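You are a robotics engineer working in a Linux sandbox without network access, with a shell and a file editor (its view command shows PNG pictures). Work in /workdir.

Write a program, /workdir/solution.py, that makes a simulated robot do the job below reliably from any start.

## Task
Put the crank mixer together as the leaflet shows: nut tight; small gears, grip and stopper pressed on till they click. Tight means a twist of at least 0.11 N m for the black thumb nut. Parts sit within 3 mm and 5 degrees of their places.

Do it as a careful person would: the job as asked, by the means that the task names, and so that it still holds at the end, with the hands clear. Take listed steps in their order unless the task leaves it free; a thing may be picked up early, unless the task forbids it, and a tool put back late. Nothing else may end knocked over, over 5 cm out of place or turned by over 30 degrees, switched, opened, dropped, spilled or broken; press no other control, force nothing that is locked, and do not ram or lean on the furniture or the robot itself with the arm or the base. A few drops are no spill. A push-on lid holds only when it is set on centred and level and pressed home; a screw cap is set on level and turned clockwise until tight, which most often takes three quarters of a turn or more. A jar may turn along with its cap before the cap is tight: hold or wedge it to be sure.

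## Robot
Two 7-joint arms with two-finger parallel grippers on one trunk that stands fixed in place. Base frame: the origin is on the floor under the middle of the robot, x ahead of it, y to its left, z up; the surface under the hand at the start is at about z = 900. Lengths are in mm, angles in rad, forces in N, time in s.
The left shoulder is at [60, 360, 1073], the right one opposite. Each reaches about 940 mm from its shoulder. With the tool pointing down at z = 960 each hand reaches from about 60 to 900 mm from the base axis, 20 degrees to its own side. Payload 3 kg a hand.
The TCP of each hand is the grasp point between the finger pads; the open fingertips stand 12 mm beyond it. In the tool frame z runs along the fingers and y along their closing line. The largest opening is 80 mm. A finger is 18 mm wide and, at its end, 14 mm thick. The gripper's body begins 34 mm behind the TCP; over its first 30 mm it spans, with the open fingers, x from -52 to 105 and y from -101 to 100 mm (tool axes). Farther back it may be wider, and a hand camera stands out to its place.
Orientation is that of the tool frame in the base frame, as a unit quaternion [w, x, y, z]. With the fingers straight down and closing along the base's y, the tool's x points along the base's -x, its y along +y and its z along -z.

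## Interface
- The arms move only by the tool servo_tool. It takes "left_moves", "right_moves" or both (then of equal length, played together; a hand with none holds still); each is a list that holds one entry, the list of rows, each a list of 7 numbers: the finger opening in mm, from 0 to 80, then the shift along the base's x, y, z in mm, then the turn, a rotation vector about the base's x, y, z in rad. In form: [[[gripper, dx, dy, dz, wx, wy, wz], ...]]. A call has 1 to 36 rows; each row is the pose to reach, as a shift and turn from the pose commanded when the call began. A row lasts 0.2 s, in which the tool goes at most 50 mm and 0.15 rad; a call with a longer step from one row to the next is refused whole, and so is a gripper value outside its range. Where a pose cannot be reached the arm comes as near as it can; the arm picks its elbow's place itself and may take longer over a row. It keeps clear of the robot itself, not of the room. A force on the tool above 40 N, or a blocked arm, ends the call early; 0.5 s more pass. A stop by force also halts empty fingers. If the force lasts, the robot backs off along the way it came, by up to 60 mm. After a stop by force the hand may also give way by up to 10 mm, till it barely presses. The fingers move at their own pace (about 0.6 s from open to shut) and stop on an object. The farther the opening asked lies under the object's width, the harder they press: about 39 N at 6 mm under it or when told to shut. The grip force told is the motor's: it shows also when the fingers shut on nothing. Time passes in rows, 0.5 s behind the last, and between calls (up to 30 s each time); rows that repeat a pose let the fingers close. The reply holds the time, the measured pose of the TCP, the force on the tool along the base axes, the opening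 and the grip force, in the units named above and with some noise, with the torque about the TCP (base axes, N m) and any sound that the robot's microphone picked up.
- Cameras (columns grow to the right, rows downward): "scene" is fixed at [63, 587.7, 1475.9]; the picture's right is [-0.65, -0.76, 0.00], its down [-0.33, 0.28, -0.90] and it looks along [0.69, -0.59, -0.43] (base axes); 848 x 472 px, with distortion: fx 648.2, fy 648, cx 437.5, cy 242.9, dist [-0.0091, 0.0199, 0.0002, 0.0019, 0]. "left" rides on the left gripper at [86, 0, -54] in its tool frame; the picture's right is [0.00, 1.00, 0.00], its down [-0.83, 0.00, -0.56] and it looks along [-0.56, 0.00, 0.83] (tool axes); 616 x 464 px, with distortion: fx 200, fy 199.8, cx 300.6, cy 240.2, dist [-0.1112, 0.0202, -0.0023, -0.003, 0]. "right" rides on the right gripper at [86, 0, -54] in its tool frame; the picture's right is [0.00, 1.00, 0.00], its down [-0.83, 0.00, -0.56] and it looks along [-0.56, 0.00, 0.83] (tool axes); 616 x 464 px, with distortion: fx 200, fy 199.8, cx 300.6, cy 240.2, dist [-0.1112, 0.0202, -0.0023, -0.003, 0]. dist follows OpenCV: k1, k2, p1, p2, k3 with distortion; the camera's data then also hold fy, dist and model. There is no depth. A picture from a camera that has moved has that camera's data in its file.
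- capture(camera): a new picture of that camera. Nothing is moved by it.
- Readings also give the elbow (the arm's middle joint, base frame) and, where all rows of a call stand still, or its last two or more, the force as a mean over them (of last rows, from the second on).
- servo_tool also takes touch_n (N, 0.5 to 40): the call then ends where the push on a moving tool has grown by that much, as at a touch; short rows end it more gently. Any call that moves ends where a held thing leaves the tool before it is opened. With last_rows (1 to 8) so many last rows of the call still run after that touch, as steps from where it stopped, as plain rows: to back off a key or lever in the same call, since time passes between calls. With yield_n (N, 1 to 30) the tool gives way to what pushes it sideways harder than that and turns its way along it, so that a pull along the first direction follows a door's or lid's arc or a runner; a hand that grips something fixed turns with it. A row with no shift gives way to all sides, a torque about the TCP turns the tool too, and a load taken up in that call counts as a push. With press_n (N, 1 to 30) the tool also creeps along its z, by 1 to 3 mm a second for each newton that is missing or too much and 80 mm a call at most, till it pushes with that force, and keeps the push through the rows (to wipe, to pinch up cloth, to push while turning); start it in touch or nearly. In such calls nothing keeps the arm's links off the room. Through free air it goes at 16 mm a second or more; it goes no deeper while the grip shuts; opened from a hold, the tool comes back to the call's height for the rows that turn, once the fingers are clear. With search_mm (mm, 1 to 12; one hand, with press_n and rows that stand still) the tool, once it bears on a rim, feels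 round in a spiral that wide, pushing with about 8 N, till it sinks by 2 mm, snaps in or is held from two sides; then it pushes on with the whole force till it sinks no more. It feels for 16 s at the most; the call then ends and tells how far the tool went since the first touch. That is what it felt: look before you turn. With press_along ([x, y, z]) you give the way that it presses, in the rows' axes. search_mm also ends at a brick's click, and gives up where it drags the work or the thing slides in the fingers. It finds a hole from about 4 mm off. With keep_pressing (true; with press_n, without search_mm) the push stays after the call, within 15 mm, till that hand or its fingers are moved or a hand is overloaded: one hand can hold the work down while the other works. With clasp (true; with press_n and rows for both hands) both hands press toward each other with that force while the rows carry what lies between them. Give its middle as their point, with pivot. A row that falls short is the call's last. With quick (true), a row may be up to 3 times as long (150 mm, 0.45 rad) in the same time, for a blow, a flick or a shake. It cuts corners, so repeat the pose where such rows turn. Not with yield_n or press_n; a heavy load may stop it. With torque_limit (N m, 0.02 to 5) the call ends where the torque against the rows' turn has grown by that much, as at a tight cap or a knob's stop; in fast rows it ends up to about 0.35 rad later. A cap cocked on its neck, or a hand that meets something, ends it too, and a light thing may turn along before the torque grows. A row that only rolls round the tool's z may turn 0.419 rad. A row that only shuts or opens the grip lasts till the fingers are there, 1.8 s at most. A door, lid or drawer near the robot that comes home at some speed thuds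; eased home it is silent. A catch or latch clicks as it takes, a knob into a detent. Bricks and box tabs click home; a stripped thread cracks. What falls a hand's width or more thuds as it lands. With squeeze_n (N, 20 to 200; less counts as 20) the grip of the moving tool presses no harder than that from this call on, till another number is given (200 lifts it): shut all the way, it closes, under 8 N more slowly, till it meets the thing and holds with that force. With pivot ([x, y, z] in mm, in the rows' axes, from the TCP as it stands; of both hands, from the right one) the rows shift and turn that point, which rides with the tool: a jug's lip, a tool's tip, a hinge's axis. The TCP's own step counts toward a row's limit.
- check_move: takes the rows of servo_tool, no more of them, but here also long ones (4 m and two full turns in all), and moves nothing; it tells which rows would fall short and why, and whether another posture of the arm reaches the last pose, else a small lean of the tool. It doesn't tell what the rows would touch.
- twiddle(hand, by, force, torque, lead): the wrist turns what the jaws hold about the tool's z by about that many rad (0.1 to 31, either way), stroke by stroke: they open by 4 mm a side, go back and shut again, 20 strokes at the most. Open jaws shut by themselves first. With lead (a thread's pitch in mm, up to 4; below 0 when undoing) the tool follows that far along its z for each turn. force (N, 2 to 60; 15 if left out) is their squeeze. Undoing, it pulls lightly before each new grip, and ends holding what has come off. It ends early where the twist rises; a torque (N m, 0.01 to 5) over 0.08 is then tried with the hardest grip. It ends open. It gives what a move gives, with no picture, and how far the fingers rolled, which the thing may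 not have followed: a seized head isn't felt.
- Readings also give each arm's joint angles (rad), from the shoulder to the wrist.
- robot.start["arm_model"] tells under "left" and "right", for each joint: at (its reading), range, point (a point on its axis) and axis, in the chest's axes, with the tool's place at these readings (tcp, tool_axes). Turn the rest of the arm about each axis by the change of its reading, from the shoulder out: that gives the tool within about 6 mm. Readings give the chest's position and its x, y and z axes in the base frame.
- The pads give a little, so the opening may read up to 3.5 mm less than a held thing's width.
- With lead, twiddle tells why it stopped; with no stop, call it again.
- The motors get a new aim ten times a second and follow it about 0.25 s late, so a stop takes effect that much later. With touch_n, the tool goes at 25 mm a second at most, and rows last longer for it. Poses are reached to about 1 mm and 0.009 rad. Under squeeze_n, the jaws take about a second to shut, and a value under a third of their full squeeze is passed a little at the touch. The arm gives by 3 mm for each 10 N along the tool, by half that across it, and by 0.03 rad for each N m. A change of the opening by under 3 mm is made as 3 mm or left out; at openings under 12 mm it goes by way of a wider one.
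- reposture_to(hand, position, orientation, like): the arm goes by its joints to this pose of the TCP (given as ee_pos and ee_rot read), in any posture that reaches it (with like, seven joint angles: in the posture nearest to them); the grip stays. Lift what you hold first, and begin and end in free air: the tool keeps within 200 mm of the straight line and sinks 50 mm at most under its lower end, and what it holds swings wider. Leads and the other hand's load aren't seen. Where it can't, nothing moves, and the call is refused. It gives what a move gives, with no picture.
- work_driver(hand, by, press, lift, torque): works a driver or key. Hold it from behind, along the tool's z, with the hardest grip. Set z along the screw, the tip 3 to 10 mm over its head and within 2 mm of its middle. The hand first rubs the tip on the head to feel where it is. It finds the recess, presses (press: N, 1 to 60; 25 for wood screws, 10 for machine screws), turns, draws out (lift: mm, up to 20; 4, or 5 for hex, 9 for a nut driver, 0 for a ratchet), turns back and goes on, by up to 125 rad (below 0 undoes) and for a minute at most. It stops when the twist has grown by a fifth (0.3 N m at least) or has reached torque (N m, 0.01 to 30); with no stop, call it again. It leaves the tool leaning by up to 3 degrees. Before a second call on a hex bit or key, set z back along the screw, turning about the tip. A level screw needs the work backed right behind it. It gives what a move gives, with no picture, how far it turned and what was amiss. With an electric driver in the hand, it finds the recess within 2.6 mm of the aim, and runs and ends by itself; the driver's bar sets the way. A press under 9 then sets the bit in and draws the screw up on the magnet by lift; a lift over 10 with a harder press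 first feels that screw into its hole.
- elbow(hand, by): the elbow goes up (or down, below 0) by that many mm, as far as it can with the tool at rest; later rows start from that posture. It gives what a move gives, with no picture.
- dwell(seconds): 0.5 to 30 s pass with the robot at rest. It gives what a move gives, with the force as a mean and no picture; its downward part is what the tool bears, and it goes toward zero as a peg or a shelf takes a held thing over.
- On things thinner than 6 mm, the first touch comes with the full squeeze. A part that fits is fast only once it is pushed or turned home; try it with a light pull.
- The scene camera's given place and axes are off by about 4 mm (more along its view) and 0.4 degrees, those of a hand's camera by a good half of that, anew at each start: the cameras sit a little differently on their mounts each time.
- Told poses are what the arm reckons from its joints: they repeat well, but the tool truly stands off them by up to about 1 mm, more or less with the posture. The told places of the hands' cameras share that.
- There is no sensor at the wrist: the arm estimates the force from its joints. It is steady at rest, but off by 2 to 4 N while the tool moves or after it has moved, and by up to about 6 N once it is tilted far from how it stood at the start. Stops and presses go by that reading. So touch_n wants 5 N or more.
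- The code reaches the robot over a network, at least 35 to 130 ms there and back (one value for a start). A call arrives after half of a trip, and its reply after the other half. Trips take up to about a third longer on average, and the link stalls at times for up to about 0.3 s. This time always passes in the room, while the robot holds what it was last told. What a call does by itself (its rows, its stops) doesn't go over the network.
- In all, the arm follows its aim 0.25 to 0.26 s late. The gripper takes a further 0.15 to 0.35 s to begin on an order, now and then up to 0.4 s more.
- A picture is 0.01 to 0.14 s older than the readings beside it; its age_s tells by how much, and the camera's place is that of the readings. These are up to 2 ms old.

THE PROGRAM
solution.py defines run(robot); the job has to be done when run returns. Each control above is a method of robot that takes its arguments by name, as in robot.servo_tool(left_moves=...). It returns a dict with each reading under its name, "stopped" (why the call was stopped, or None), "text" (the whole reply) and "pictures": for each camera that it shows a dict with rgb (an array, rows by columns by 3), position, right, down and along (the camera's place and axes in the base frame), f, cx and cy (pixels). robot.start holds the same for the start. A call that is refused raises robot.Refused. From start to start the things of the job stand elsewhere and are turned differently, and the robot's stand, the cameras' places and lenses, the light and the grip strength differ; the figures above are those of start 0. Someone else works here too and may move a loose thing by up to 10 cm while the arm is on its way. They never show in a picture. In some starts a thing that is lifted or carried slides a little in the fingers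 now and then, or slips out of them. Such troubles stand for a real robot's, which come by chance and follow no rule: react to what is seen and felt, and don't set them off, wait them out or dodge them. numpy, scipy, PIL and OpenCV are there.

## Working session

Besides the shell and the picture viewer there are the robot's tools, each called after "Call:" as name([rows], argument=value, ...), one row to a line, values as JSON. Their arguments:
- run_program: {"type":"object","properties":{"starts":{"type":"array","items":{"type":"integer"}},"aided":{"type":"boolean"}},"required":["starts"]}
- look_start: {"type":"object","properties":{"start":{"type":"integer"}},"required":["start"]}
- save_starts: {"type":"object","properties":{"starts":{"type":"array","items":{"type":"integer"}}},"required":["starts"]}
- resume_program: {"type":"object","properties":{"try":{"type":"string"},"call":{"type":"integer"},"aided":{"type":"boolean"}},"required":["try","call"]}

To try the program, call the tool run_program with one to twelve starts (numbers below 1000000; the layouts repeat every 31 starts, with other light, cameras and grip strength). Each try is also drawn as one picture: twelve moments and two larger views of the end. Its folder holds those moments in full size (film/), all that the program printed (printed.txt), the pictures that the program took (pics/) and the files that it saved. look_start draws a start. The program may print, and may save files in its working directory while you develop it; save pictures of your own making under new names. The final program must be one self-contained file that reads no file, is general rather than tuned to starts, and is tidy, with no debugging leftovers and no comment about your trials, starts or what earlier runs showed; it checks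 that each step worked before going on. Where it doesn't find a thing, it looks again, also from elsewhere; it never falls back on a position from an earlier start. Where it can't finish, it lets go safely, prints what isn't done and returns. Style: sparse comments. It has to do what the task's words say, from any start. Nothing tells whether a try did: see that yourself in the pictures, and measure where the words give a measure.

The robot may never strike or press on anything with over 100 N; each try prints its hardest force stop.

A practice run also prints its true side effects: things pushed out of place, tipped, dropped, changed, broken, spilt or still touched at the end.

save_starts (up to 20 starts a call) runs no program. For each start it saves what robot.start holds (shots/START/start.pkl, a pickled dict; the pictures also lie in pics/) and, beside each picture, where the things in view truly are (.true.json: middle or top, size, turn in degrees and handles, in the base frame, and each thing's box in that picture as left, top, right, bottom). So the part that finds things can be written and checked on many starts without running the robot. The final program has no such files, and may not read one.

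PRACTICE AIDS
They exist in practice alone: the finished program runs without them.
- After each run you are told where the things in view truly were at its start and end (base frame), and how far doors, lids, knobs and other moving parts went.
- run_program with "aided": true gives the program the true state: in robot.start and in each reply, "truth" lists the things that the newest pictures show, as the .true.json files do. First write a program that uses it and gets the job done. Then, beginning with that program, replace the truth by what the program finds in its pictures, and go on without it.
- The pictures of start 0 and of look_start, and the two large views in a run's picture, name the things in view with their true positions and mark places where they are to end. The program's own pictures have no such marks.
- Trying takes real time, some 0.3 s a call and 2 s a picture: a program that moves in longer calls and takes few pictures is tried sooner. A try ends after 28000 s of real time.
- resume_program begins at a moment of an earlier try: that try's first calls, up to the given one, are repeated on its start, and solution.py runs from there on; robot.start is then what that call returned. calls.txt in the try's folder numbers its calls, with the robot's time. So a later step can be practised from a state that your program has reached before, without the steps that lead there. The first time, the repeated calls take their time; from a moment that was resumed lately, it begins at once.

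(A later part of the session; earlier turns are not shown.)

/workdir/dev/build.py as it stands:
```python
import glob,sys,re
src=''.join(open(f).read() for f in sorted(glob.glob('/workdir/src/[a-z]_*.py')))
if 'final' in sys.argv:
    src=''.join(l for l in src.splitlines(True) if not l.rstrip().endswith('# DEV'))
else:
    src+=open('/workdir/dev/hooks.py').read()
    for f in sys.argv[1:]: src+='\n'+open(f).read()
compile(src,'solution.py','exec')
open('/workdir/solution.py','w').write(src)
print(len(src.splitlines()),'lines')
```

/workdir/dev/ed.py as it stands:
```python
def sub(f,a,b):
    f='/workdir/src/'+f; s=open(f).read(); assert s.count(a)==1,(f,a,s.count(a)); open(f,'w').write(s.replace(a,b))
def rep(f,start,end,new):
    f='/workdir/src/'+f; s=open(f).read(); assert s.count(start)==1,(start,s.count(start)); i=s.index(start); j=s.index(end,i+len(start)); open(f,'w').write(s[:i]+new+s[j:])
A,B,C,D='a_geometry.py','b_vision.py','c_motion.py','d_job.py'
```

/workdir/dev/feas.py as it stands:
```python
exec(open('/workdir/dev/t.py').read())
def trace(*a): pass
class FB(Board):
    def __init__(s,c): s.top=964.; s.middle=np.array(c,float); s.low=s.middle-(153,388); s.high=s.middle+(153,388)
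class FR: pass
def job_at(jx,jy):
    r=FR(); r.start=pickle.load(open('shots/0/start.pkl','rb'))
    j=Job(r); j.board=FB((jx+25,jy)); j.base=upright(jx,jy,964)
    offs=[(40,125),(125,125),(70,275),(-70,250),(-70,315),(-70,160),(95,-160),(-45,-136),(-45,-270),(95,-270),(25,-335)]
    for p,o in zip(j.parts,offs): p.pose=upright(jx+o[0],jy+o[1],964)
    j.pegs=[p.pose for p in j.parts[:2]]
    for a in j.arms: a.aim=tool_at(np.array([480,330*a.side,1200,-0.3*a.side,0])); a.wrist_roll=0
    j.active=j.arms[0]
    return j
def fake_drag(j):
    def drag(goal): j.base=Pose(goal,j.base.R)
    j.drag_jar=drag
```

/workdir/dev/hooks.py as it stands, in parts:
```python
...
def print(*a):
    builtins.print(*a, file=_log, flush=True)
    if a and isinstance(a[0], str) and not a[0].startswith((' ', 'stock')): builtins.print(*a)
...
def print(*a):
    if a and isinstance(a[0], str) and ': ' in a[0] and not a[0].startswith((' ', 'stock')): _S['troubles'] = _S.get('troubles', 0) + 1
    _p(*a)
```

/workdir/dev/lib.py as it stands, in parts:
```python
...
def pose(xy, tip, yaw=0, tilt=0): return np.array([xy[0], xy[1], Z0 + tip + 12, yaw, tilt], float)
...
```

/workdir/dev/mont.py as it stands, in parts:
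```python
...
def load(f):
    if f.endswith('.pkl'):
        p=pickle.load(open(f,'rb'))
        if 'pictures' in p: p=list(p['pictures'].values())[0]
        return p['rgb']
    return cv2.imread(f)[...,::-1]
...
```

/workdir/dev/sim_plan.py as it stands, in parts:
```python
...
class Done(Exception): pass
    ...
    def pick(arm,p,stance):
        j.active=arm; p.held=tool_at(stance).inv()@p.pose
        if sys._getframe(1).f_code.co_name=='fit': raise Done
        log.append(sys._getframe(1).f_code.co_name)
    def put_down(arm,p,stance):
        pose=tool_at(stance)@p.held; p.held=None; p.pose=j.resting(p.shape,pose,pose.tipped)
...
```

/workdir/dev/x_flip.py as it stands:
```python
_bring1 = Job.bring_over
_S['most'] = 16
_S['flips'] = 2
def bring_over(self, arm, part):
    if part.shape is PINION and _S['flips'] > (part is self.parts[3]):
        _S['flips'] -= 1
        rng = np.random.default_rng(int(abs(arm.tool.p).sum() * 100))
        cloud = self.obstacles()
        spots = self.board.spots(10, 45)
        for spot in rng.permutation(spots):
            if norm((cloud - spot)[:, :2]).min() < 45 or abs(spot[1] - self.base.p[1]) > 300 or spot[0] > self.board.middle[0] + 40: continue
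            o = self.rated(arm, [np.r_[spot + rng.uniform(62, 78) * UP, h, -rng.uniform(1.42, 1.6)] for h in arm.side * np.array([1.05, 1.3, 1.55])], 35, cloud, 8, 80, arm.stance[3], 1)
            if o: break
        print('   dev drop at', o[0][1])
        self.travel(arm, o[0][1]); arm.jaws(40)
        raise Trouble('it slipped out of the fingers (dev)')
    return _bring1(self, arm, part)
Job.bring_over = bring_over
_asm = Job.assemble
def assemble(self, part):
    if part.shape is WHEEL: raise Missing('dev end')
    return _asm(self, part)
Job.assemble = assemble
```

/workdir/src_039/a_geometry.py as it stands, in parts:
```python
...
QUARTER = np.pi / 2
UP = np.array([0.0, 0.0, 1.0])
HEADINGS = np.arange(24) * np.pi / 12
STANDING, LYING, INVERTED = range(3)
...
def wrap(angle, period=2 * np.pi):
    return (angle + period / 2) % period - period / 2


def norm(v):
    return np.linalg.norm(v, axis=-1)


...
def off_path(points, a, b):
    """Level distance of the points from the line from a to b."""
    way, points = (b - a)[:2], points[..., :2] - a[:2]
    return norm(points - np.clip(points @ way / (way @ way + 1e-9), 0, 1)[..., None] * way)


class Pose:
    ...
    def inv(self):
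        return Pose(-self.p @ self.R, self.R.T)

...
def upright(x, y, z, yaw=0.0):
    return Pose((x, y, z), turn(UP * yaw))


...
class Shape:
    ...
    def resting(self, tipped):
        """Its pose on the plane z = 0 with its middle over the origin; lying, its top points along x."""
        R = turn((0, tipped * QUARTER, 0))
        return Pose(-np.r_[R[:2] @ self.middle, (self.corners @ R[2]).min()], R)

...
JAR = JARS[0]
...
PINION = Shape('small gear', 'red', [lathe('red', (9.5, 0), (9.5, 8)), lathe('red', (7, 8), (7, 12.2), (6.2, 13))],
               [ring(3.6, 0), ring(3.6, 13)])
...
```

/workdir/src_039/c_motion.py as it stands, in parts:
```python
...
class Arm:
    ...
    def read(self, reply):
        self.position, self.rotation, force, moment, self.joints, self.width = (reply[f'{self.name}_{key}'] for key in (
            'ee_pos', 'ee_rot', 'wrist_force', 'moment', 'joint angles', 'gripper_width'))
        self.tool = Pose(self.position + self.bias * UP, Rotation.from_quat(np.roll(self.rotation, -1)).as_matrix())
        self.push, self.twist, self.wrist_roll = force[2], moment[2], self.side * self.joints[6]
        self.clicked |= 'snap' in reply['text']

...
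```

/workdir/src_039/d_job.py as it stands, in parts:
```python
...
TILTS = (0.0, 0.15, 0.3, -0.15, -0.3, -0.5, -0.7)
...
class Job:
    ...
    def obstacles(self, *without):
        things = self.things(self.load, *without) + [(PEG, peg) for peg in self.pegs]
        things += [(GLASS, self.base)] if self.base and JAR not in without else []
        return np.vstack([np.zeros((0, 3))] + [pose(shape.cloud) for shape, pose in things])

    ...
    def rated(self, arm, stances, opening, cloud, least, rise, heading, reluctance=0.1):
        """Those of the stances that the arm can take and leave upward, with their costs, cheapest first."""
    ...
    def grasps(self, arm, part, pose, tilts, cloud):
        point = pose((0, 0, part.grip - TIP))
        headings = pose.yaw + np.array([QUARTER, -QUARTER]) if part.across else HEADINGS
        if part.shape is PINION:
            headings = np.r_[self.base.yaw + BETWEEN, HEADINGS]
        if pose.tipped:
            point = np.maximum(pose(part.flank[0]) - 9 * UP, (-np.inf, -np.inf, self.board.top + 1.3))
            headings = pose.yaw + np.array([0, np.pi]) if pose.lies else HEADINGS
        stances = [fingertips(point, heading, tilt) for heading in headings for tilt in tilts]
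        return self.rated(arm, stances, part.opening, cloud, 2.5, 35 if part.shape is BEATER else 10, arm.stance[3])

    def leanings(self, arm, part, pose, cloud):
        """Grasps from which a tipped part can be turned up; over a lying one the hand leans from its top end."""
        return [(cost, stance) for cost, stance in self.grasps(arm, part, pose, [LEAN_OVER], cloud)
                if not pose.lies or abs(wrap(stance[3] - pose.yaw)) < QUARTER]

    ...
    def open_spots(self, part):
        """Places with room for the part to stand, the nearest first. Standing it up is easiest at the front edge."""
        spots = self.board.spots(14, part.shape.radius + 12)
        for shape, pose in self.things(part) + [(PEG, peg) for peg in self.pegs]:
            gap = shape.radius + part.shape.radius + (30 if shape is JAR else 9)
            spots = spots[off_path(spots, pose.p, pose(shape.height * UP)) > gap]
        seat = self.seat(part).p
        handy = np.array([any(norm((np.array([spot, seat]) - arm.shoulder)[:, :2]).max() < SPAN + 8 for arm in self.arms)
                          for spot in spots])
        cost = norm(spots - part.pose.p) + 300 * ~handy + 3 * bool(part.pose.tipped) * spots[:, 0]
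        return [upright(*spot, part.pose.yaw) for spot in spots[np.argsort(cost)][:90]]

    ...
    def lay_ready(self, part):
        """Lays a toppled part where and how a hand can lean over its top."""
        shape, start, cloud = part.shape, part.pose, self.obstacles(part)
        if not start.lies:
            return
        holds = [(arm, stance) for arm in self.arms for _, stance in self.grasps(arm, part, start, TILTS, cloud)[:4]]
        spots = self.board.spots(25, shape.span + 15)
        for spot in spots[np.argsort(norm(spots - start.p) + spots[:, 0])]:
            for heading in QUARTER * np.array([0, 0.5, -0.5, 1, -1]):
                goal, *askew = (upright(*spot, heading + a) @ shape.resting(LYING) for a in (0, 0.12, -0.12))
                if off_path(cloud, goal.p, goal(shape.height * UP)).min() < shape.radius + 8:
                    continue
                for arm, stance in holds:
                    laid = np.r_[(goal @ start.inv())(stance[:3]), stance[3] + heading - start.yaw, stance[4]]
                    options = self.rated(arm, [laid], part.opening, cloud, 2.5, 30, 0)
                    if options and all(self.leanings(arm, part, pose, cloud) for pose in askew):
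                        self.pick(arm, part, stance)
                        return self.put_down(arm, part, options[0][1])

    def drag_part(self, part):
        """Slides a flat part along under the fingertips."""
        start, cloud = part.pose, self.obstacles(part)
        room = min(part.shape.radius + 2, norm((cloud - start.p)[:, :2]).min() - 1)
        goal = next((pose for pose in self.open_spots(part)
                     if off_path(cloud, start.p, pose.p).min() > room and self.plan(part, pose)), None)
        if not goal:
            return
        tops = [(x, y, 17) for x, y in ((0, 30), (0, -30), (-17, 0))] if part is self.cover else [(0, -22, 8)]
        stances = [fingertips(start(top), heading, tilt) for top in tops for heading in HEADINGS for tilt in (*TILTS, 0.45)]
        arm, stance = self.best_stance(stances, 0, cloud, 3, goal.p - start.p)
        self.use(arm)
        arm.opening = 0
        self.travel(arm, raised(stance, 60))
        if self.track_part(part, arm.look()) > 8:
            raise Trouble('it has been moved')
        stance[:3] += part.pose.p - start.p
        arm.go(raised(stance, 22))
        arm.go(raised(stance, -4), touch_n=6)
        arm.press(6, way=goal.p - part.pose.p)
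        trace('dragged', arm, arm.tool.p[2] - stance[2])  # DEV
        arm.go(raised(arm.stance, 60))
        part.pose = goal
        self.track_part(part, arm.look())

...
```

```bash
cd /workdir; cat > /tmp/e1.py <<'E'
exec(open('/workdir/dev/ed.py').read())
sub(D,"""            headings = pose.yaw + np.array([0, np.pi]) if pose.lies else HEADINGS
""","""            headings = pose.yaw + np.arange(0, 6, QUARTER if part.shape is PINION else np.pi) if pose.lies else HEADINGS
""")
sub(D,"if not pose.lies or abs(wrap(stance[3] - pose.yaw)) < QUARTER]","if not pose.lies or abs(wrap(stance[3] - pose.yaw)) < QUARTER / 2]")
rep(D,'''        """Lays a toppled part where and how a hand can lean over its top."""''','''    def drag_part(''','''        """Lays a tipped part where and how a hand can lean over it."""
        shape, start, cloud = part.shape, part.pose, self.obstacles(part)
        if not start.tipped:
            return
        holds = [(arm, stance) for arm in self.arms for _, stance in self.grasps(arm, part, start, TILTS, cloud)[:4]]
        spots = self.board.spots(25, shape.span + 15)
        for spot in spots[np.argsort(norm(spots - start.p) + spots[:, 0])]:
            for heading in QUARTER * np.array([0, 0.5, -0.5, 1, -1]):
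                goal, *askew = (upright(*spot, heading + a) @ shape.resting(start.tipped) for a in (0, 0.12, -0.12))
                if off_path(cloud, goal.p, goal(shape.height * UP)).min() < shape.radius + 8:
                    continue
                move = goal @ self.resting(shape, start, start.tipped).inv()
                for arm, stance in holds:
                    laid = np.r_[move(stance[:3]), stance[3] + move.yaw, stance[4]]
                    options = self.rated(arm, [laid], part.opening, cloud, 2.5, 30, 0)
                    if options and all(self.leanings(arm, part, pose, cloud) for pose in askew):
                        self.pick(arm, part, stance)
                        return self.put_down(arm, part, options[0][1])

''')
E
python3 /tmp/e1.py; python3 dev/build.py; head -20 dev/t.py; (time python3 dev/sim_plan.py 0 45) > /tmp/s1.txt 2>&1 & (time python3 dev/sim_plan.py 45 90) > /tmp/s2.txt 2>&1; wait; cat /tmp/s1.txt /tmp/s2.txt
```

```text
1753 lines
import json,sys,glob,pickle,time,re
for f in sorted(glob.glob('/workdir/src/[a-z]_*.py')): exec(compile(open(f).read(),f,'exec'))
np.set_printoptions(precision=2,suppress=True,linewidth=200)
NOM=Pose([85.75,0,-54.68],turn(np.radians([-26.8,-26.8,87.08])))
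def lv(f,mount=None):
    r=pickle.load(open(f,'rb')); pic=list(r['pictures'].values())[0]
    if 'hand' in r: p,R,w=r['hand']; tool=Pose(p,R)
    else:
        tool=told_camera(pic)@NOM.inv(); w=80
    if mount is None: mount=Pose(*r['mount']) if 'mount' in r else NOM
    v=View(pic,mount,tool,w); v.truth=r.get('truth',[]); v.name=f.split('/')[-1][:-4]; v.rep=r; return v
NAMES={'mixer jar':JAR,'wire beater':BEATER,'geared lid':LID,'large yellow gear':WHEEL,'gear cover':COVER,'white crank':CRANK,'small red gear':PINION,'black thumb nut':NUT,'red crank grip':GRIP,'teal stopper':STOPPER}
def tposes(T):
    out=[]
    for t in T:
        if t['name'] in NAMES:
            s=NAMES[t['name']]; P=upright(t['centre'][0],t['centre'][1],t['foot_top_z'][0],np.radians(t['yaw']+90))
            if s is CRANK: P=P@Pose((0,24,0))
            out.append((s,P))
    return out
2 small gear 1 False 3 ['|', '|', '|'] [-65. 169.] [675. -41. 964.] [609. 122. 974.] 1
13 grip 2 False 3 ['|', '|', '|'] [ 82. -61.] [655.  75. 964.] [737.  14. 996.] 2
[(('grip', 1, True), 6), (('grip', 2, False), 1), (('grip', 2, True), 4), (('small gear', 0, True), 8), (('small gear', 1, False), 1), (('small gear', 1, True), 15), (('small gear', 2, True), 5), (('stopper', 0, True), 1), (('stopper', 1, True), 3), (('stopper', 2, True), 1)]

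real	1m53.248s
user	1m51.039s
sys	0m0.354s
68 small gear 2 False 3 ['shift', '|', '|', '|'] [-32. 178.] [660. -10. 964.] [559. 172. 974.] 1
71 small gear 1 False 3 ['|', '|', '|'] [ 11. 184.] [655. -53. 964.] [673. 133. 974.] 1
76 small gear 2 False 3 ['shift', '|', '|', '|'] [-14. 173.] [649.  83. 964.] [564. 260. 974.] 1
[(('grip', 1, True), 5), (('grip', 2, True), 4), (('small gear', 0, True), 10), (('small gear', 1, False), 1), (('small gear', 1, True), 9), (('small gear', 2, False), 2), (('small gear', 2, True), 7), (('stopper', 0, True), 1), (('stopper', 1, True), 5), (('stopper', 2, True), 1)]

real	2m9.074s
user	2m0.548s
sys	0m0.404s
```

```bash
cd /workdir; cat > /tmp/e2.py <<'E'
exec(open('/workdir/dev/ed.py').read())
sub(D,"(30 if shape is JAR else 9)","(30 if shape is JAR or part.pose.tipped == INVERTED else 9)")
E
python3 /tmp/e2.py; python3 dev/build.py; (python3 dev/sim_plan.py 60 100) > /tmp/s1.txt 2>&1 & (python3 dev/sim_plan.py 100 140) > /tmp/s2.txt 2>&1; wait; cat /tmp/s1.txt /tmp/s2.txt; cat dev/x_drop.py
```

```text
1753 lines
71 small gear 1 False 3 ['|', '|', '|'] [ 11. 184.] [655. -53. 964.] [673. 133. 974.] 1
[(('grip', 1, True), 4), (('grip', 2, True), 2), (('small gear', 0, True), 8), (('small gear', 1, False), 1), (('small gear', 1, True), 9), (('small gear', 2, True), 9), (('stopper', 0, True), 2), (('stopper', 1, True), 3), (('stopper', 2, True), 2)]
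[(('grip', 0, True), 2), (('grip', 1, True), 3), (('grip', 2, True), 3), (('small gear', 0, True), 10), (('small gear', 1, True), 12), (('small gear', 2, True), 5), (('stopper', 0, True), 1), (('stopper', 1, True), 3), (('stopper', 2, True), 1)]
_bring0 = Job.bring_over
_S['most'] = 12
def bring_over(self, arm, part):
    s = _bring0(self, arm, part)
    todo = _S.setdefault('todo', {1, 3, 5, 9} if self.base.p[0] > 675 else {2, 4, 6, 7, 10})
    i = self.parts.index(part)
    if i in todo:
        todo.discard(i); arm.jaws(part.opening)
        raise Trouble('it slipped out of the fingers (dev)')
    return s
Job.bring_over = bring_over
```

```bash
cd /workdir; python3 - <<'E'
s=open('dev/x_flip.py').read()
s=s.replace("""        for spot in rng.permutation(spots):
            if norm((cloud - spot)[:, :2]).min() < 45 or""","""        spots = rng.permutation(spots)
        if part is self.parts[4]: spots = spots[np.argsort(abs(norm(spots - self.parts[5].pose.p) - 46), kind='stable')]
        for spot in spots:
            if norm((cloud - spot)[:, :2]).min() < (24 if part is self.parts[4] else 45) or""")
open('dev/x_flip.py','w').write(s)
E
python3 dev/build.py dev/x_flip.py
```

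```text
1779 lines
```

Call:
run_program(starts=[162,168,165,166,169,170], aided=true)

```text
start 162: the program ran to its end; ended at 433 s after 212 calls; force stops 0; side effects: none; picture: runs/040_start162/film.png
truly, at the start (base frame, mm): mixer jar middle [660.0, -60.0, 1010.0], turned -90.0 degrees; wire beater middle [785.0, 65.0, 1013.0], turned -90.0 degrees; wire beater middle [700.0, 65.0, 1013.0], turned -90.0 degrees; geared lid middle [730.0, 215.0, 991.0], turned -90.0 degrees; large yellow gear middle [590.0, 100.0, 979.0], turned -90.0 degrees; gear cover middle [755.0, -220.0, 973.0], turned -90.0 degrees; white crank middle [615.0, -219.0, 976.0], turned -90.0 degrees; small red gear middle [590.0, 255.0, 970.0], turned -90.0 degrees; small red gear middle [590.0, 190.0, 970.0], turned -90.0 degrees; black thumb nut middle [615.0, -330.0, 972.0], turned -90.0 degrees; red crank grip middle [755.0, -330.0, 980.0], turned -90.0 degrees; teal stopper middle [685.0, -395.0, 974.0], turned -90.0 degrees; pastry board middle [685.0, -60.0, 942.0], turned -90.0 degrees
truly, at the end (base frame, mm): mixer jar middle [661.0, -60.0, 1010.0], turned -91.0 degrees; wire beater middle [661.0, -33.0, 1023.0], turned -89.0 degrees; wire beater middle [661.0, -87.0, 1023.0], turned -90.0 degrees; geared lid middle [662.0, -60.0, 1076.0], turned -91.0 degrees; large yellow gear middle [590.0, 100.0, 979.0], turned -90.0 degrees; gear cover middle [755.0, -220.0, 973.0], turned -90.0 degrees; white crank middle [615.0, -219.0, 976.0], turned -90.0 degrees; small red gear middle [662.0, -33.0, 1068.0], turned 111.0 degrees; small red gear middle [661.0, -87.0, 1068.0], turned 78.0 degrees; black thumb nut middle [615.0, -330.0, 972.0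], turned -90.0 degrees; red crank grip middle [755.0, -330.0, 980.0], turned -90.0 degrees; teal stopper middle [685.0, -395.0, 974.0], turned -90.0 degrees; silicone spatula middle [590.0, 620.0, 906.0], turned -90.0 degrees; kitchen scale middle [750.0, 420.0, 909.0], turned -90.0 degrees
truly, parts that move: kitchen scale tare button slides from 0 (shut) to 2 (open) mm: -0 at the start, -0 to -0 on the way, -0 at the end; dial turns from 0 (shut) to 355 (open) degrees: 0 at the start, 0 to 0 on the way, 0 at the end
small gear: it slipped out of the fingers (dev)
small gear: it has been moved
small gear: it has been moved
small gear: it has been moved
small gear: it slipped out of the fingers (dev)
Stopped: dev end. Not fitted: large gear, cover, crank, nut, grip, stopper

start 168: the program ran to its end; ended at 432 s after 215 calls; force stops 0; side effects: none; picture: runs/040_start168/film.png
truly, at the start (base frame, mm): mixer jar middle [660.0, 90.0, 1010.0], turned -90.0 degrees; wire beater middle [785.0, 215.0, 1013.0], turned -90.0 degrees; wire beater middle [700.0, 215.0, 1013.0], turned -90.0 degrees; geared lid middle [730.0, 365.0, 991.0], turned -90.0 degrees; large yellow gear middle [590.0, 250.0, 979.0], turned -90.0 degrees; gear cover middle [755.0, -70.0, 973.0], turned -90.0 degrees; white crank middle [615.0, -69.0, 976.0], turned -90.0 degrees; small red gear middle [590.0, 405.0, 970.0], turned -90.0 degrees; small red gear middle [590.0, 340.0, 970.0], turned -90.0 degrees; black thumb nut middle [615.0, -180.0, 972.0], turned -90.0 degrees; red crank grip middle [755.0, -180.0, 980.0], turned -90.0 degrees; teal stopper middle [685.0, -245.0, 974.0], turned -90.0 degrees; kitchen scale tare button middle [664.0,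 515.0, 919.0], slid to -0.0 (shut 0.0, open 2.0); pastry board middle [685.0, 90.0, 942.0], turned -90.0 degrees
truly, at the end (base frame, mm): mixer jar middle [650.0, 81.0, 1010.0], turned -89.0 degrees; wire beater middle [650.0, 108.0, 1023.0], turned -89.0 degrees; wire beater middle [651.0, 54.0, 1023.0], turned -90.0 degrees; geared lid middle [650.0, 80.0, 1076.0], turned -89.0 degrees; large yellow gear middle [556.0, 198.0, 979.0], turned -89.0 degrees; gear cover middle [755.0, -70.0, 973.0], turned -90.0 degrees; white crank middle [615.0, -69.0, 976.0], turned -90.0 degrees; small red gear middle [650.0, 108.0, 1068.0], turned 31.0 degrees; small red gear middle [651.0, 54.0, 1068.0], turned -121.0 degrees; black thumb nut middle [615.0, -180.0, 972.0], turned -90.0 degrees; red crank grip middle [755.0, -180.0, 980.0], turned -90.0 degrees; teal stopper middle [685.0, -245.0, 974.0], turned -90.0 degrees; kitchen scale tare button middle [664.0, 515.0, 919.0], slid to -0.0 (shut 0.0, open 2.0); pastry board middle [685.0, 90.0, 942.0], turned -90.0 degrees; kitchen scale middle [750.0, 570.0, 909.0], turned -90.0 degrees
truly, parts that move: kitchen scale tare button slides from 0 (shut) to 2 (open) mm: -0 at the start, -0 to -0 on the way, -0 at the end; dial turns from 0 (shut) to 355 (open) degrees: 0 at the start, 0 to 0 on the way, 0 at the end
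small gear: it slipped out of the fingers (dev)
small gear: it has been moved
small gear: it slipped out of the fingers (dev)
Stopped: dev end. Not fitted: large gear, cover, crank, nut, grip, stopper

start 165: the program ran to its end; ended at 413 s after 197 calls; force stops 0; side effects: none; picture: runs/040_start165/film.png
truly, at the start (base frame, mm): mixer jar middle [660.0, -10.0, 1010.0], turned -90.0 degrees; wire beater middle [785.0, 115.0, 1013.0], turned -90.0 degrees; wire beater middle [700.0, 115.0, 1013.0], turned -90.0 degrees; geared lid middle [730.0, 265.0, 991.0], turned -90.0 degrees; large yellow gear middle [590.0, 150.0, 979.0], turned -90.0 degrees; gear cover middle [755.0, -170.0, 973.0], turned -90.0 degrees; white crank middle [615.0, -169.0, 976.0], turned -90.0 degrees; small red gear middle [590.0, 305.0, 970.0], turned -90.0 degrees; small red gear middle [590.0, 240.0, 970.0], turned -90.0 degrees; black thumb nut middle [615.0, -280.0, 972.0], turned -90.0 degrees; red crank grip middle [755.0, -280.0, 980.0], turned -90.0 degrees; teal stopper middle [685.0, -345.0, 974.0], turned -90.0 degrees
truly, at the end (base frame, mm): mixer jar middle [660.0, -10.0, 1010.0], turned -90.0 degrees; wire beater middle [660.0, 17.0, 1022.0], turned -91.0 degrees; wire beater middle [660.0, -37.0, 1022.0], turned -90.0 degrees; geared lid middle [660.0, -10.0, 1076.0], turned -91.0 degrees; large yellow gear middle [590.0, 150.0, 979.0], turned -90.0 degrees; gear cover middle [755.0, -170.0, 973.0], turned -90.0 degrees; white crank middle [615.0, -169.0, 976.0], turned -90.0 degrees; small red gear middle [660.0, 17.0, 1068.0], turned 120.0 degrees; small red gear middle [660.0, -37.0, 1068.0], turned -45.0 degrees; black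 thumb nut middle [615.0, -280.0, 972.0], turned -90.0 degrees; red crank grip middle [755.0, -280.0, 980.0], turned -90.0 degrees; teal stopper middle [685.0, -345.0, 974.0], turned -90.0 degrees; silicone spatula middle [590.0, 670.0, 906.0], turned -90.0 degrees; kitchen scale middle [750.0, 470.0, 909.0], turned -90.0 degrees
truly, parts that move: kitchen scale tare button slides from 0 (shut) to 2 (open) mm: -0 at the start, -0 to -0 on the way, -0 at the end; dial turns from 0 (shut) to 355 (open) degrees: 0 at the start, 0 to 0 on the way, 0 at the end
small gear: it slipped out of the fingers (dev)
small gear: it has been moved
small gear: it slipped out of the fingers (dev)
Stopped: dev end. Not fitted: large gear, cover, crank, nut, grip, stopper

start 166: the program ran to its end; ended at 554 s after 250 calls; force stops 0; side effects: none; picture: runs/040_start166/film.png
truly, at the start (base frame, mm): mixer jar middle [660.0, -60.0, 1010.0], turned -90.0 degrees; wire beater middle [785.0, 65.0, 1013.0], turned -90.0 degrees; wire beater middle [700.0, 65.0, 1013.0], turned -90.0 degrees; geared lid middle [730.0, 215.0, 991.0], turned -90.0 degrees; large yellow gear middle [590.0, 100.0, 979.0], turned -90.0 degrees; gear cover middle [755.0, -220.0, 973.0], turned -90.0 degrees; white crank middle [615.0, -219.0, 976.0], turned -90.0 degrees; small red gear middle [590.0, 255.0, 970.0], turned -90.0 degrees; small red gear middle [590.0, 190.0, 970.0], turned -90.0 degrees; black thumb nut middle [615.0, -330.0, 972.0], turned -90.0 degrees; red crank grip middle [755.0, -330.0, 980.0], turned -90.0 degrees; teal stopper middle [685.0, -395.0, 974.0], turned -90.0 degrees; pastry board middle [685.0, -60.0, 942.0], turned -90.0 degrees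; kitchen scale tare button middle [664.0, 365.0, 919.0], slid to -0.0 (shut 0.0, open 2.0)
truly, at the end (base frame, mm): mixer jar middle [619.0, -111.0, 1010.0], turned -90.0 degrees; wire beater middle [619.0, -84.0, 1023.0], turned -88.0 degrees; wire beater middle [618.0, -138.0, 1022.0], turned -90.0 degrees; geared lid middle [618.0, -111.0, 1076.0], turned -91.0 degrees; large yellow gear middle [590.0, 100.0, 979.0], turned -90.0 degrees; gear cover middle [755.0, -220.0, 973.0], turned -90.0 degrees; white crank middle [615.0, -219.0, 976.0], turned -90.0 degrees; small red gear middle [619.0, -84.0, 1068.0], turned -152.0 degrees; small red gear middle [618.0, -138.0, 1068.0], turned 136.0 degrees; black thumb nut middle [615.0, -330.0, 972.0], turned -90.0 degrees; red crank grip middle [755.0, -330.0, 980.0], turned -90.0 degrees; teal stopper middle [685.0, -395.0, 974.0], turned -90.0 degrees; kitchen scale tare button middle [664.0, 365.0, 919.0], slid to -0.0 (shut 0.0, open 2.0); silicone spatula middle [590.0, 620.0, 906.0], turned -90.0 degrees; kitchen scale middle [750.0, 420.0, 909.0], turned -90.0 degrees
truly, parts that move: kitchen scale tare button slides from 0 (shut) to 2 (open) mm: -0 at the start, -0 to -0 on the way, -0 at the end; dial turns from 0 (shut) to 355 (open) degrees: 0 at the start, 0 to 0 on the way, 0 at the end
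small gear: it slipped out of the fingers (dev)
small gear: it has been moved
small gear: it slipped out of the fingers (dev)
small gear: it has been moved
small gear: no hand can bring it to its seat
small gear: it has been moved
Stopped: dev end. Not fitted: large gear, cover, crank, nut, grip, stopper

start 169: the program ran to its end; ended at 415 s after 191 calls; force stops 0; side effects: none; picture: runs/040_start169/film.png
truly, at the start (base frame, mm): mixer jar middle [710.0, -60.0, 1010.0], turned -90.0 degrees; wire beater middle [835.0, 65.0, 1013.0], turned -90.0 degrees; wire beater middle [750.0, 65.0, 1013.0], turned -90.0 degrees; geared lid middle [780.0, 215.0, 991.0], turned -90.0 degrees; large yellow gear middle [640.0, 100.0, 979.0], turned -90.0 degrees; gear cover middle [805.0, -220.0, 973.0], turned -90.0 degrees; white crank middle [665.0, -219.0, 976.0], turned -90.0 degrees; small red gear middle [640.0, 255.0, 970.0], turned -90.0 degrees; small red gear middle [640.0, 190.0, 970.0], turned -90.0 degrees; black thumb nut middle [665.0, -330.0, 972.0], turned -90.0 degrees; red crank grip middle [805.0, -330.0, 980.0], turned -90.0 degrees; teal stopper middle [735.0, -395.0, 974.0], turned -90.0 degrees; pastry board middle [735.0, -60.0, 942.0], turned -90.0 degrees; kitchen scale tare button middle [714.0, 365.0, 919.0], slid to -0.0 (shut 0.0, open 2.0)
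truly, at the end (base frame, mm): mixer jar middle [670.0, -32.0, 1010.0], turned -90.0 degrees; wire beater middle [670.0, -5.0, 1023.0], turned -3.0 degrees; geared lid middle [669.0, -33.0, 1076.0], turned -90.0 degrees; large yellow gear middle [640.0, 100.0, 979.0], turned -90.0 degrees; gear cover middle [805.0, -220.0, 973.0], turned -90.0 degrees; white crank middle [665.0, -219.0, 976.0], turned -90.0 degrees; small red gear middle [670.0, -5.0, 1068.0], turned -4.0 degrees; small red gear middle [670.0, -59.0, 1068.0], turned 44.0 degrees; black thumb nut middle [665.0, -330.0, 972.0], turned -90.0 degrees; red crank grip middle [805.0, -330.0, 980.0], turned -90.0 degrees; teal stopper middle [735.0, -395.0, 974.0], turned -90.0 degrees; silicone spatula middle [640.0, 620.0, 906.0], turned -90.0 degrees; kitchen scale middle [800.0, 420.0, 909.0], turned -90.0 degrees
truly, parts that move: kitchen scale tare button slides from 0 (shut) to 2 (open) mm: -0 at the start, -0 to -0 on the way, -0 at the end; dial turns from 0 (shut) to 355 (open) degrees: 0 at the start, 0 to 0 on the way, 0 at the end
small gear: it slipped out of the fingers (dev)
small gear: it has been moved
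small gear: it slipped out of the fingers (dev)
small gear: it has been moved
small gear: it has been moved
Stopped: dev end. Not fitted: large gear, cover, crank, nut, grip, stopper

start 170: the program ran to its end; ended at 524 s after 243 calls; force stops 0; side effects: none; picture: runs/040_start170/film.png
truly, at the start (base frame, mm): mixer jar middle [660.0, 40.0, 1010.0], turned -90.0 degrees; wire beater middle [785.0, 165.0, 1013.0], turned -90.0 degrees; wire beater middle [700.0, 165.0, 1013.0], turned -90.0 degrees; geared lid middle [730.0, 315.0, 991.0], turned -90.0 degrees; large yellow gear middle [590.0, 200.0, 979.0], turned -90.0 degrees; gear cover middle [755.0, -120.0, 973.0], turned -90.0 degrees; white crank middle [615.0, -119.0, 976.0], turned -90.0 degrees; small red gear middle [590.0, 355.0, 970.0], turned -90.0 degrees; small red gear middle [590.0, 290.0, 970.0], turned -90.0 degrees; black thumb nut middle [615.0, -230.0, 972.0], turned -90.0 degrees; red crank grip middle [755.0, -230.0, 980.0], turned -90.0 degrees; teal stopper middle [685.0, -295.0, 974.0], turned -90.0 degrees; kitchen scale tare button middle [664.0, 465.0, 919.0], slid to -0.0 (shut 0.0, open 2.0); pastry board middle [685.0, 40.0, 942.0], turned -90.0 degrees; dial middle [890.0, 350.0, 948.0], turned to 0.0 degrees (shut 0.0, open 355.0); kitchen timer middle [890.0, 350.0, 917.0], turned -90.0 degrees
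truly, at the end (base frame, mm): mixer jar middle [660.0, 40.0, 1010.0], turned -90.0 degrees; wire beater middle [660.0, 67.0, 1022.0], turned -91.0 degrees; wire beater middle [659.0, 13.0, 1023.0], turned -92.0 degrees; geared lid middle [659.0, 39.0, 1076.0], turned -92.0 degrees; large yellow gear middle [590.0, 200.0, 979.0], turned -90.0 degrees; gear cover middle [755.0, -120.0, 973.0], turned -90.0 degrees; white crank middle [615.0, -119.0, 976.0], turned -90.0 degrees; small red gear middle [659.0, 13.0, 1068.0], turned -89.0 degrees; small red gear middle [660.0, 67.0, 1068.0], turned 51.0 degrees; black thumb nut middle [615.0, -230.0, 972.0], turned -90.0 degrees; red crank grip middle [755.0, -230.0, 980.0], turned -90.0 degrees; teal stopper middle [685.0, -295.0, 974.0], turned -90.0 degrees; kitchen scale tare button middle [664.0, 465.0, 919.0], slid to -0.0 (shut 0.0, open 2.0); kitchen scale middle [750.0, 520.0, 909.0], turned -90.0 degrees; silicone spatula middle [590.0, 720.0, 906.0], turned -90.0 degrees
truly, parts that move: kitchen scale tare button slides from 0 (shut) to 2 (open) mm: -0 at the start, -0 to -0 on the way, -0 at the end; dial turns from 0 (shut) to 355 (open) degrees: 0 at the start, 0 to 0 on the way, 0 at the end
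lid: it slipped out of the fingers
small gear: it slipped out of the fingers (dev)
small gear: it has been moved
small gear: it has been moved
small gear: it has been moved
small gear: it slipped out of the fingers (dev)
small gear: it has been moved
small gear: it has been moved
Stopped: dev end. Not fitted: large gear, cover, crank, nut, grip, stopper
```

```bash
cd /workdir; for s in 168 166; do echo == $s; awk '/dev drop/{f=1} f' runs/040_start$s/log.txt | grep -v "check jar\|track lid\|aim off" | cut -c1-170 | head -75; done
```

```text
== 168
   dev drop at [ 633.    329.   1027.85    1.05   -1.51]
small gear: it slipped out of the fingers (dev)
stock top 964.1 bias 0.5 missing [] cpu 30: small gear err [-0.6  0.3  0.6] tilt 180
 odd {('small red gear', (639.0, 337.0, 970.0), 180)}
 t189 left plan small gear [638.37 337.28 979.1   -0.61   0.  ]
   #31 part small gear L0.78 q0.46 err [-0.9 -0.6  0.6] tilt 180 TIPPED2 -25 (-67.0)
small gear: it has been moved
   #32 part small gear L0.78 q0.29 err [-0.5 -0.6  0.6] tilt 180 TIPPED2 165 (-67.0)
   #33 part small gear L0.81 q0.22 err [-0.7 -0.8  0.6] tilt 180 TIPPED2 -15 (-67.0)
   #35 hold q0.16 steady q0.15  err [-0.6 -0.5 -0.8] tilt 90 TIPPED1 -35 (-95.0)
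 t248 left lower dz -1.4 F2.6 w15.9
   #36 part small gear L0.71 q0.29 err [-7.  -0.   0.6] tilt 90 TIPPED1 -7 (-96.0)
   #37 part small gear L0.81 q0.43 err [-0.5  0.3  0.6] tilt 90 TIPPED1 -8 (-96.0)
   #38 part small gear L0.87 q0.45 err [-1.  -0.2  0.6] tilt 90 TIPPED1 -8 (-96.0)
   #40 hold q0.29 steady q0.14 loose q0.18 [ 1.6 -0.2 -1.3] pitch 0.7  err [-1.3 -0.3 -0. ] tilt 90 TIPPED1 -90 (-179.0)
 t270 left lower dz -1.2 F1.4 w15.7
   #41 part small gear L0.89 q0.39 err [-0.7 -0.3  0.6] tilt 90 TIPPED1 -89 (-179.0)
   #42 part small gear L0.80 q0.49 err [-0.1  0.2  0.6] tilt 90 TIPPED1 -89 (-179.0)
   #43 part small gear L0.87 q0.47 err [-0.1  0.   0.6] tilt 90 TIPPED1 -89 (-179.0)
   #45 hold q0.37 steady q0.42  err [-1.  -0.4 -0. ] tilt 5
 t292 left lower dz 3.7 F1.6 w15.9
 t295 left plan small gear [550.32 355.73 979.1   -0.61   0.  ]
   #46 part small gear L0.83 q0.47 err [-0.5  0.4  0.1]
   #47 part small gear L0.85 q0.45 err [-0.3  0.3  0.1]
   #49 hold q0.35 steady q0.33  err [-0.1  0.3  0.2]
   #50 hold q0.35 steady q0.36  err [-0.3  0.4 -0.3]
 t315 left lower dz 0.6 F0.9 w15.7
   #51 fitted 1.37 small gear L0.00 q0.48 err [ 0.9  0.1 -1.4]
 t323 left top dz 1.2 F2.8 w0.0
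   t325.1 ! heard: snap
 t325 left press 20 dz -0.1 F19.7 w0.0
 t326 left plan small gear [589.05 404.94 979.1   -0.61   0.  ]
   #52 part small gear L0.87 q0.49 err [-0.4 -0.1  0.1]
   #53 part small gear L0.87 q0.46 err [-0.4 -0.3  0.1]
   dev drop at [ 623.    219.   1036.04    1.05   -1.45]
small gear: it slipped out of the fingers (dev)
stock top 964.1 bias 0.5 missing [] cpu 33: 
 t363 left plan small gear [640.23 249.95 979.1   -0.79   0.  ]
   #59 part small gear L0.85 q0.50 err [-0.5 -0.7  0.1]
   #60 part small gear L0.82 q0.50 err [-0.4 -0.7  0.1]
   #62 hold q0.39 steady q0.37  err [-1.1 -0.1  0.6]
   #63 hold q0.39 steady q0.40  err [-0.7  0.3 -0.1]
 t417 left lower dz 0.3 F0.7 w15.7
   #64 fitted 1.37 small gear L0.00 q0.47 err [ 0.7 -0.  -1.4]
 t426 left top dz 1.4 F0.7 w0.0
   t428.3 ! heard: snap
 t428 left press 20 dz -0.2 F20.6 w0.0
Stopped: dev end. Not fitted: large gear, cover, crank, nut, grip, stopper
== 166
   dev drop at [ 583.    197.   1033.54    1.05   -1.56]
small gear: it slipped out of the fingers (dev)
stock top 964.6 bias 0.3 missing [] cpu 28: small gear err [-0.2  1.9 -1.9] tilt 90
 odd {('small red gear', (578.0, 189.0, 973.0), 90)}
 t181 right plan small gear [577.8  190.88 979.6   -0.63   0.  ]
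   #29 part small gear L0.83 q0.41 err [-1.1 -0.5  1.2] tilt 90 TIPPED1 59 (-30.0)
small gear: it has been moved
   #30 part small gear L0.82 q0.43 err [-1.4  0.7  1.1] tilt 90 TIPPED1 60 (-30.0)
   #31 part small gear L0.86 q0.46 err [-1.6  0.5  1.1] tilt 90 TIPPED1 60 (-30.0)
   #33 hold q0.01 steady q-0.00 loose q0.08 [3.9 0.4 3. ] pitch 18.5  err [-3.   6.6 -0.1] tilt 90 TIPPED1 -90 (-179.0)
 t243 left lower dz -1.2 F-2.5 w12.7
   #34 part small gear L0.84 q0.51 err [-2.3  0.4  1.1] tilt 90 TIPPED1 -91 (-1.0)
   #35 part small gear L0.82 q0.46 err [-0.1  0.6  1.1] tilt 90 TIPPED1 -91 (-1.0)
   #36 part small gear L0.79 q0.44 err [-0.2  0.6  1.1] tilt 90 TIPPED1 -90 (-1.0)
   #38 hold q0.35 steady q0.45  err [-1.3  0.3 -0.2]
 t269 left lower dz 3.5 F-4.4 w15.4
 t271 left plan small gear [549.68 189.45 979.6   -0.63   0.  ]
 t274 left wandered [ 0.04 -0.47 -0.04  2.21 -0.03  1.4  -0.3 ]
 t275 left raised [-0.   -0.47 -0.02  2.21 -0.01  1.4  -0.31]
   #39 part small gear L0.81 q0.46 err [-0.4  0.5  0.6]
   #40 part small gear L0.85 q0.46 err [-1.2  0.6  0.6]
   #42 hold q0.38 steady q0.32  err [-0.8  0.6  0.6]
   #43 hold q0.38 steady q0.34  err [-0.5 -0.   0.1]
 t298 left lower dz 0.2 F-3.6 w15.7
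   #44 fitted 1.39 small gear L0.00 q0.50 err [ 0.5 -0.6 -0.9]
 t307 left top dz 1.1 F-0.6 w0.0
   t309.2 ! heard: snap
 t309 left press 20 dz -0.1 F20.5 w0.0
 t310 left plan small gear [589.61 255.15 979.6   -2.51   0.  ]
   #45 part small gear L0.87 q0.50 err [-1.1  0.5  0.6]
   #46 part small gear L0.89 q0.50 err [-1.1  0.1  0.6]
   dev drop at [ 573.     57.   1039.24    1.05   -1.54]
small gear: it slipped out of the fingers (dev)
stock top 964.6 bias 0.3 missing [] cpu 27: small gear err [ 0.4  1.  -0.9] tilt 105
 odd {('small red gear', (582.0, 71.0, 972.0), 105)}
 t352 right plan small gear [582.42  72.03 979.6    1.31   0.  ]
   #52 part small gear L0.74 q0.47 err [-1.4  0.2  2.2] tilt 105 TIPPED1 -121 (161.0)
small gear: it has been moved
small gear: no hand can bring it to its seat
stock top 964.6 bias 0.3 missing [] cpu 27: small gear err [ 0.4  1.3 -0.9] tilt 105
 odd {('small red gear', (582.0, 71.0, 972.0), 105)}
 t420 right plan small gear [582.43  72.25 979.6    1.31   0.  ]
   #59 part small gear L0.79 q0.44 err [-0.6  0.7  2.2] tilt 105 TIPPED1 -121 (161.0)
small gear: it has been moved
   #60 part small gear L0.78 q0.42 err [-0.9  0.2  2.2] tilt 105 TIPPED1 -122 (161.0)
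   #61 part small gear L0.86 q0.44 err [-2.4 -0.   2.2] tilt 105 TIPPED1 -120 (161.0)
   #63 hold q0.32 steady q0.28  err [-2.  -0.   0.1] tilt 105 TIPPED1 45 (-33.0)
 t482 left lower dz -1.5 F-1.3 w15.4
   #64 part small gear L0.93 q0.39 err [-2.  -0.   2.2] tilt 105 TIPPED1 38 (-26.0)
   #65 part small gear L0.83 q0.49 err [-0.8  0.   2.2] tilt 105 TIPPED1 38 (-26.0)
   #66 part small gear L0.81 q0.48 err [-0.7 -0.1  2.2] tilt 105 TIPPED1 38 (-26.0)
   #68 hold q0.40 steady q0.43  err [-3.2  0.2  3.1] tilt 15
 t508 left lower dz 3.5 F-3.2 w15.9
 t511 left plan small gear [549.59 147.64 979.6   -0.64   0.  ]
 t514 left wandered [ 1.35 -0.99 -0.88  2.15 -0.7   1.71  0.34]
 t516 left raised [ 0.48 -0.52 -0.4   2.21 -0.19  1.42 -0.14]
   #69 part small gear L0.85 q0.45 err [-0.5 -0.   0.6]
   #70 part small gear L0.88 q0.47 err [-0.2 -0.1  0.6]
   #72 hold q0.37 steady q0.38  err [-1.1 -0.1  0.5]
   #73 hold q0.37 steady q0.39  err [-0.3  0.4  0.8]
 t538 left lower dz 0.3 F-1.3 w15.4
   #74 fitted 1.36 small gear L0.00 q0.47 err [ 0.6  0.  -0.9]
 t547 left top dz 1.2 F-1.5 w0.0
   t548.8 ! heard: snap
 t549 left press 20 dz -0.1 F20.1 w0.0
Stopped: dev end. Not fitted: large gear, cover, crank, nut, grip, stopper
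```

```bash
cd /workdir; python3 - <<'E'
import pickle,glob
last=None
for f in sorted(glob.glob('runs/040_start168/p*.pkl')):
    r=pickle.load(open(f,'rb'))
    w=[t['centre'] for t in r.get('truth',[]) if 'yellow' in t['name']]
    if w and w!=last: print(f,r['clock'],w,r['hand'][0].round()); last=w
E
grep -h ": " runs/036_start168/log.txt | grep -v "^ " | head; grep "large gear" runs/036_start168/log.txt | head -5;  grep -h "plan large" runs/03[678]_start168/log.txt
```

```text
stock top 964.2 bias 0.7 missing [] cpu 28: 
 t222 left plan large gear [589.2  250.32 994.7   -1.31   0.  ]
   #36 part large gear L0.90 q0.34 at [589.6 251.2 964.2] yaw -0.0
   #37 part large gear L0.91 q0.36 at [589.7 251.2 964.2] yaw 0.0
   #41 fitted 1.04 large gear L0.00 q0.25 at [ 651.7   85.  1061.2] yaw -0.0
 t222 left plan large gear [589.2  250.32 994.7   -1.31   0.  ]Traceback (most recent call last):
  File "<stdin>", line 6, in <module>
KeyError: 'clock'
```

```bash
cd /workdir; python3 - <<'E'
import pickle,glob
last=None
for f in sorted(glob.glob('runs/040_start168/p*.pkl')):
    r=pickle.load(open(f,'rb'))
    w=[t['centre'] for t in r.get('truth',[]) if 'yellow' in t['name']]
    if w and w!=last: print(f,w,r['hand'][0].round()); last=w
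E
ls runs/040_start168/film; grep -n capture runs/040_start168/calls.txt | sed -n 50,58p
```

```text
runs/040_start168/p000_right.pkl [[590.0, 250.0, 979.0]] [ 637. -190. 1170.]
runs/040_start168/p060_left.pkl [[556.0, 198.0, 979.0]] [ 640.  249. 1007.]
00_0s.png
01_19s.png
02_37s.png
03_82s.png
04_104s.png
05_124s.png
06_148s.png
07_182s.png
08_249s.png
09_298s.png
10_352s.png
11_432s.png
157:157 309.8 s capture
159:159 312.0 s capture
164:164 317.1 s capture
171:171 329.1 s capture
173:173 332.8 s capture
177:177 337.2 s capture
184:184 352.5 s capture
186:186 354.8 s capture
189:189 360.3 s capture
```

```bash
cd /workdir; python3 dev/build.py
```

```text
1753 lines
```

Call:
run_program(starts=[171], aided=true)

```text
start 171: the program ran to its end; ended at 827 s after 416 calls; force stops 0; side effects: none; picture: runs/041_start171/film.png
truly, at the start (base frame, mm): mixer jar middle [660.0, -60.0, 1010.0], turned -90.0 degrees; wire beater middle [785.0, 65.0, 1013.0], turned -90.0 degrees; wire beater middle [700.0, 65.0, 1013.0], turned -90.0 degrees; geared lid middle [730.0, 215.0, 991.0], turned -90.0 degrees; large yellow gear middle [590.0, 100.0, 979.0], turned -90.0 degrees; gear cover middle [755.0, -220.0, 973.0], turned -90.0 degrees; white crank middle [615.0, -219.0, 976.0], turned -90.0 degrees; small red gear middle [590.0, 255.0, 970.0], turned -90.0 degrees; small red gear middle [590.0, 190.0, 970.0], turned -90.0 degrees; black thumb nut middle [615.0, -330.0, 972.0], turned -90.0 degrees; red crank grip middle [755.0, -330.0, 980.0], turned -90.0 degrees; teal stopper middle [685.0, -395.0, 974.0], turned -90.0 degrees; kitchen scale tare button middle [664.0, 365.0, 919.0], slid to -0.0 (shut 0.0, open 2.0); pastry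 board middle [685.0, -60.0, 942.0], turned -90.0 degrees
truly, at the end (base frame, mm): mixer jar middle [661.0, -61.0, 1010.0], turned -92.0 degrees; wire beater middle [661.0, -34.0, 1022.0], turned -92.0 degrees; geared lid middle [661.0, -61.0, 1076.0], turned -91.0 degrees; gear cover middle [660.0, -60.0, 1070.0], turned -91.0 degrees; white crank middle [660.0, -85.0, 1091.0], turned -92.0 degrees; black thumb nut middle [661.0, -61.0, 1100.0], turned -90.0 degrees; red crank grip middle [659.0, -114.0, 1103.0], turned -104.0 degrees; teal stopper middle [616.0, -61.0, 1065.0], turned -75.0 degrees; silicone spatula middle [590.0, 620.0, 906.0], turned -90.0 degrees; kitchen scale middle [750.0, 420.0, 909.0], turned -90.0 degrees
truly, parts that move: kitchen scale tare button slides from 0 (shut) to 2 (open) mm: -0 at the start, -0 to -0 on the way, -0 at the end; dial turns from 0 (shut) to 355 (open) degrees: 0 at the start, 0 to 0 on the way, 0 at the end
beater: it slipped out of the fingers
grip: it slipped out of the fingers
stopper: it slipped out of the fingers
The mixer is assembled.
```

```bash
cd /workdir; cat > solution.py <<'E'
def run(robot):
    T = {t['name']: t for c in ('scene', 'left', 'right') for t in robot.capture(camera=c).get('truth', [])}
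    for n in ('mixer jar', 'geared lid', 'gear cover', 'white crank', 'wire beater', 'red crank grip'):
        if n in T: print(n, T[n]['centre'], T[n].get('yaw'))
E
grep -n capture runs/039_start171/calls.txt | awk -F: '$1>140 && $1<300' | cut -d: -f2 | tr '\n' ';'
```

```text
141 267.7 s capture;146 277.1 s capture;148 280.6 s capture;150 283.2 s capture;154 289.1 s capture;156 292.4 s capture;158 294.8 s capture;163 302.6 s capture;165 307.1 s capture;167 309.8 s capture;171 314.2 s capture;173 318.3 s capture;175 320.9 s capture;294 475.0 s capture;297 483.2 s capture;299 488.5 s capture;
```

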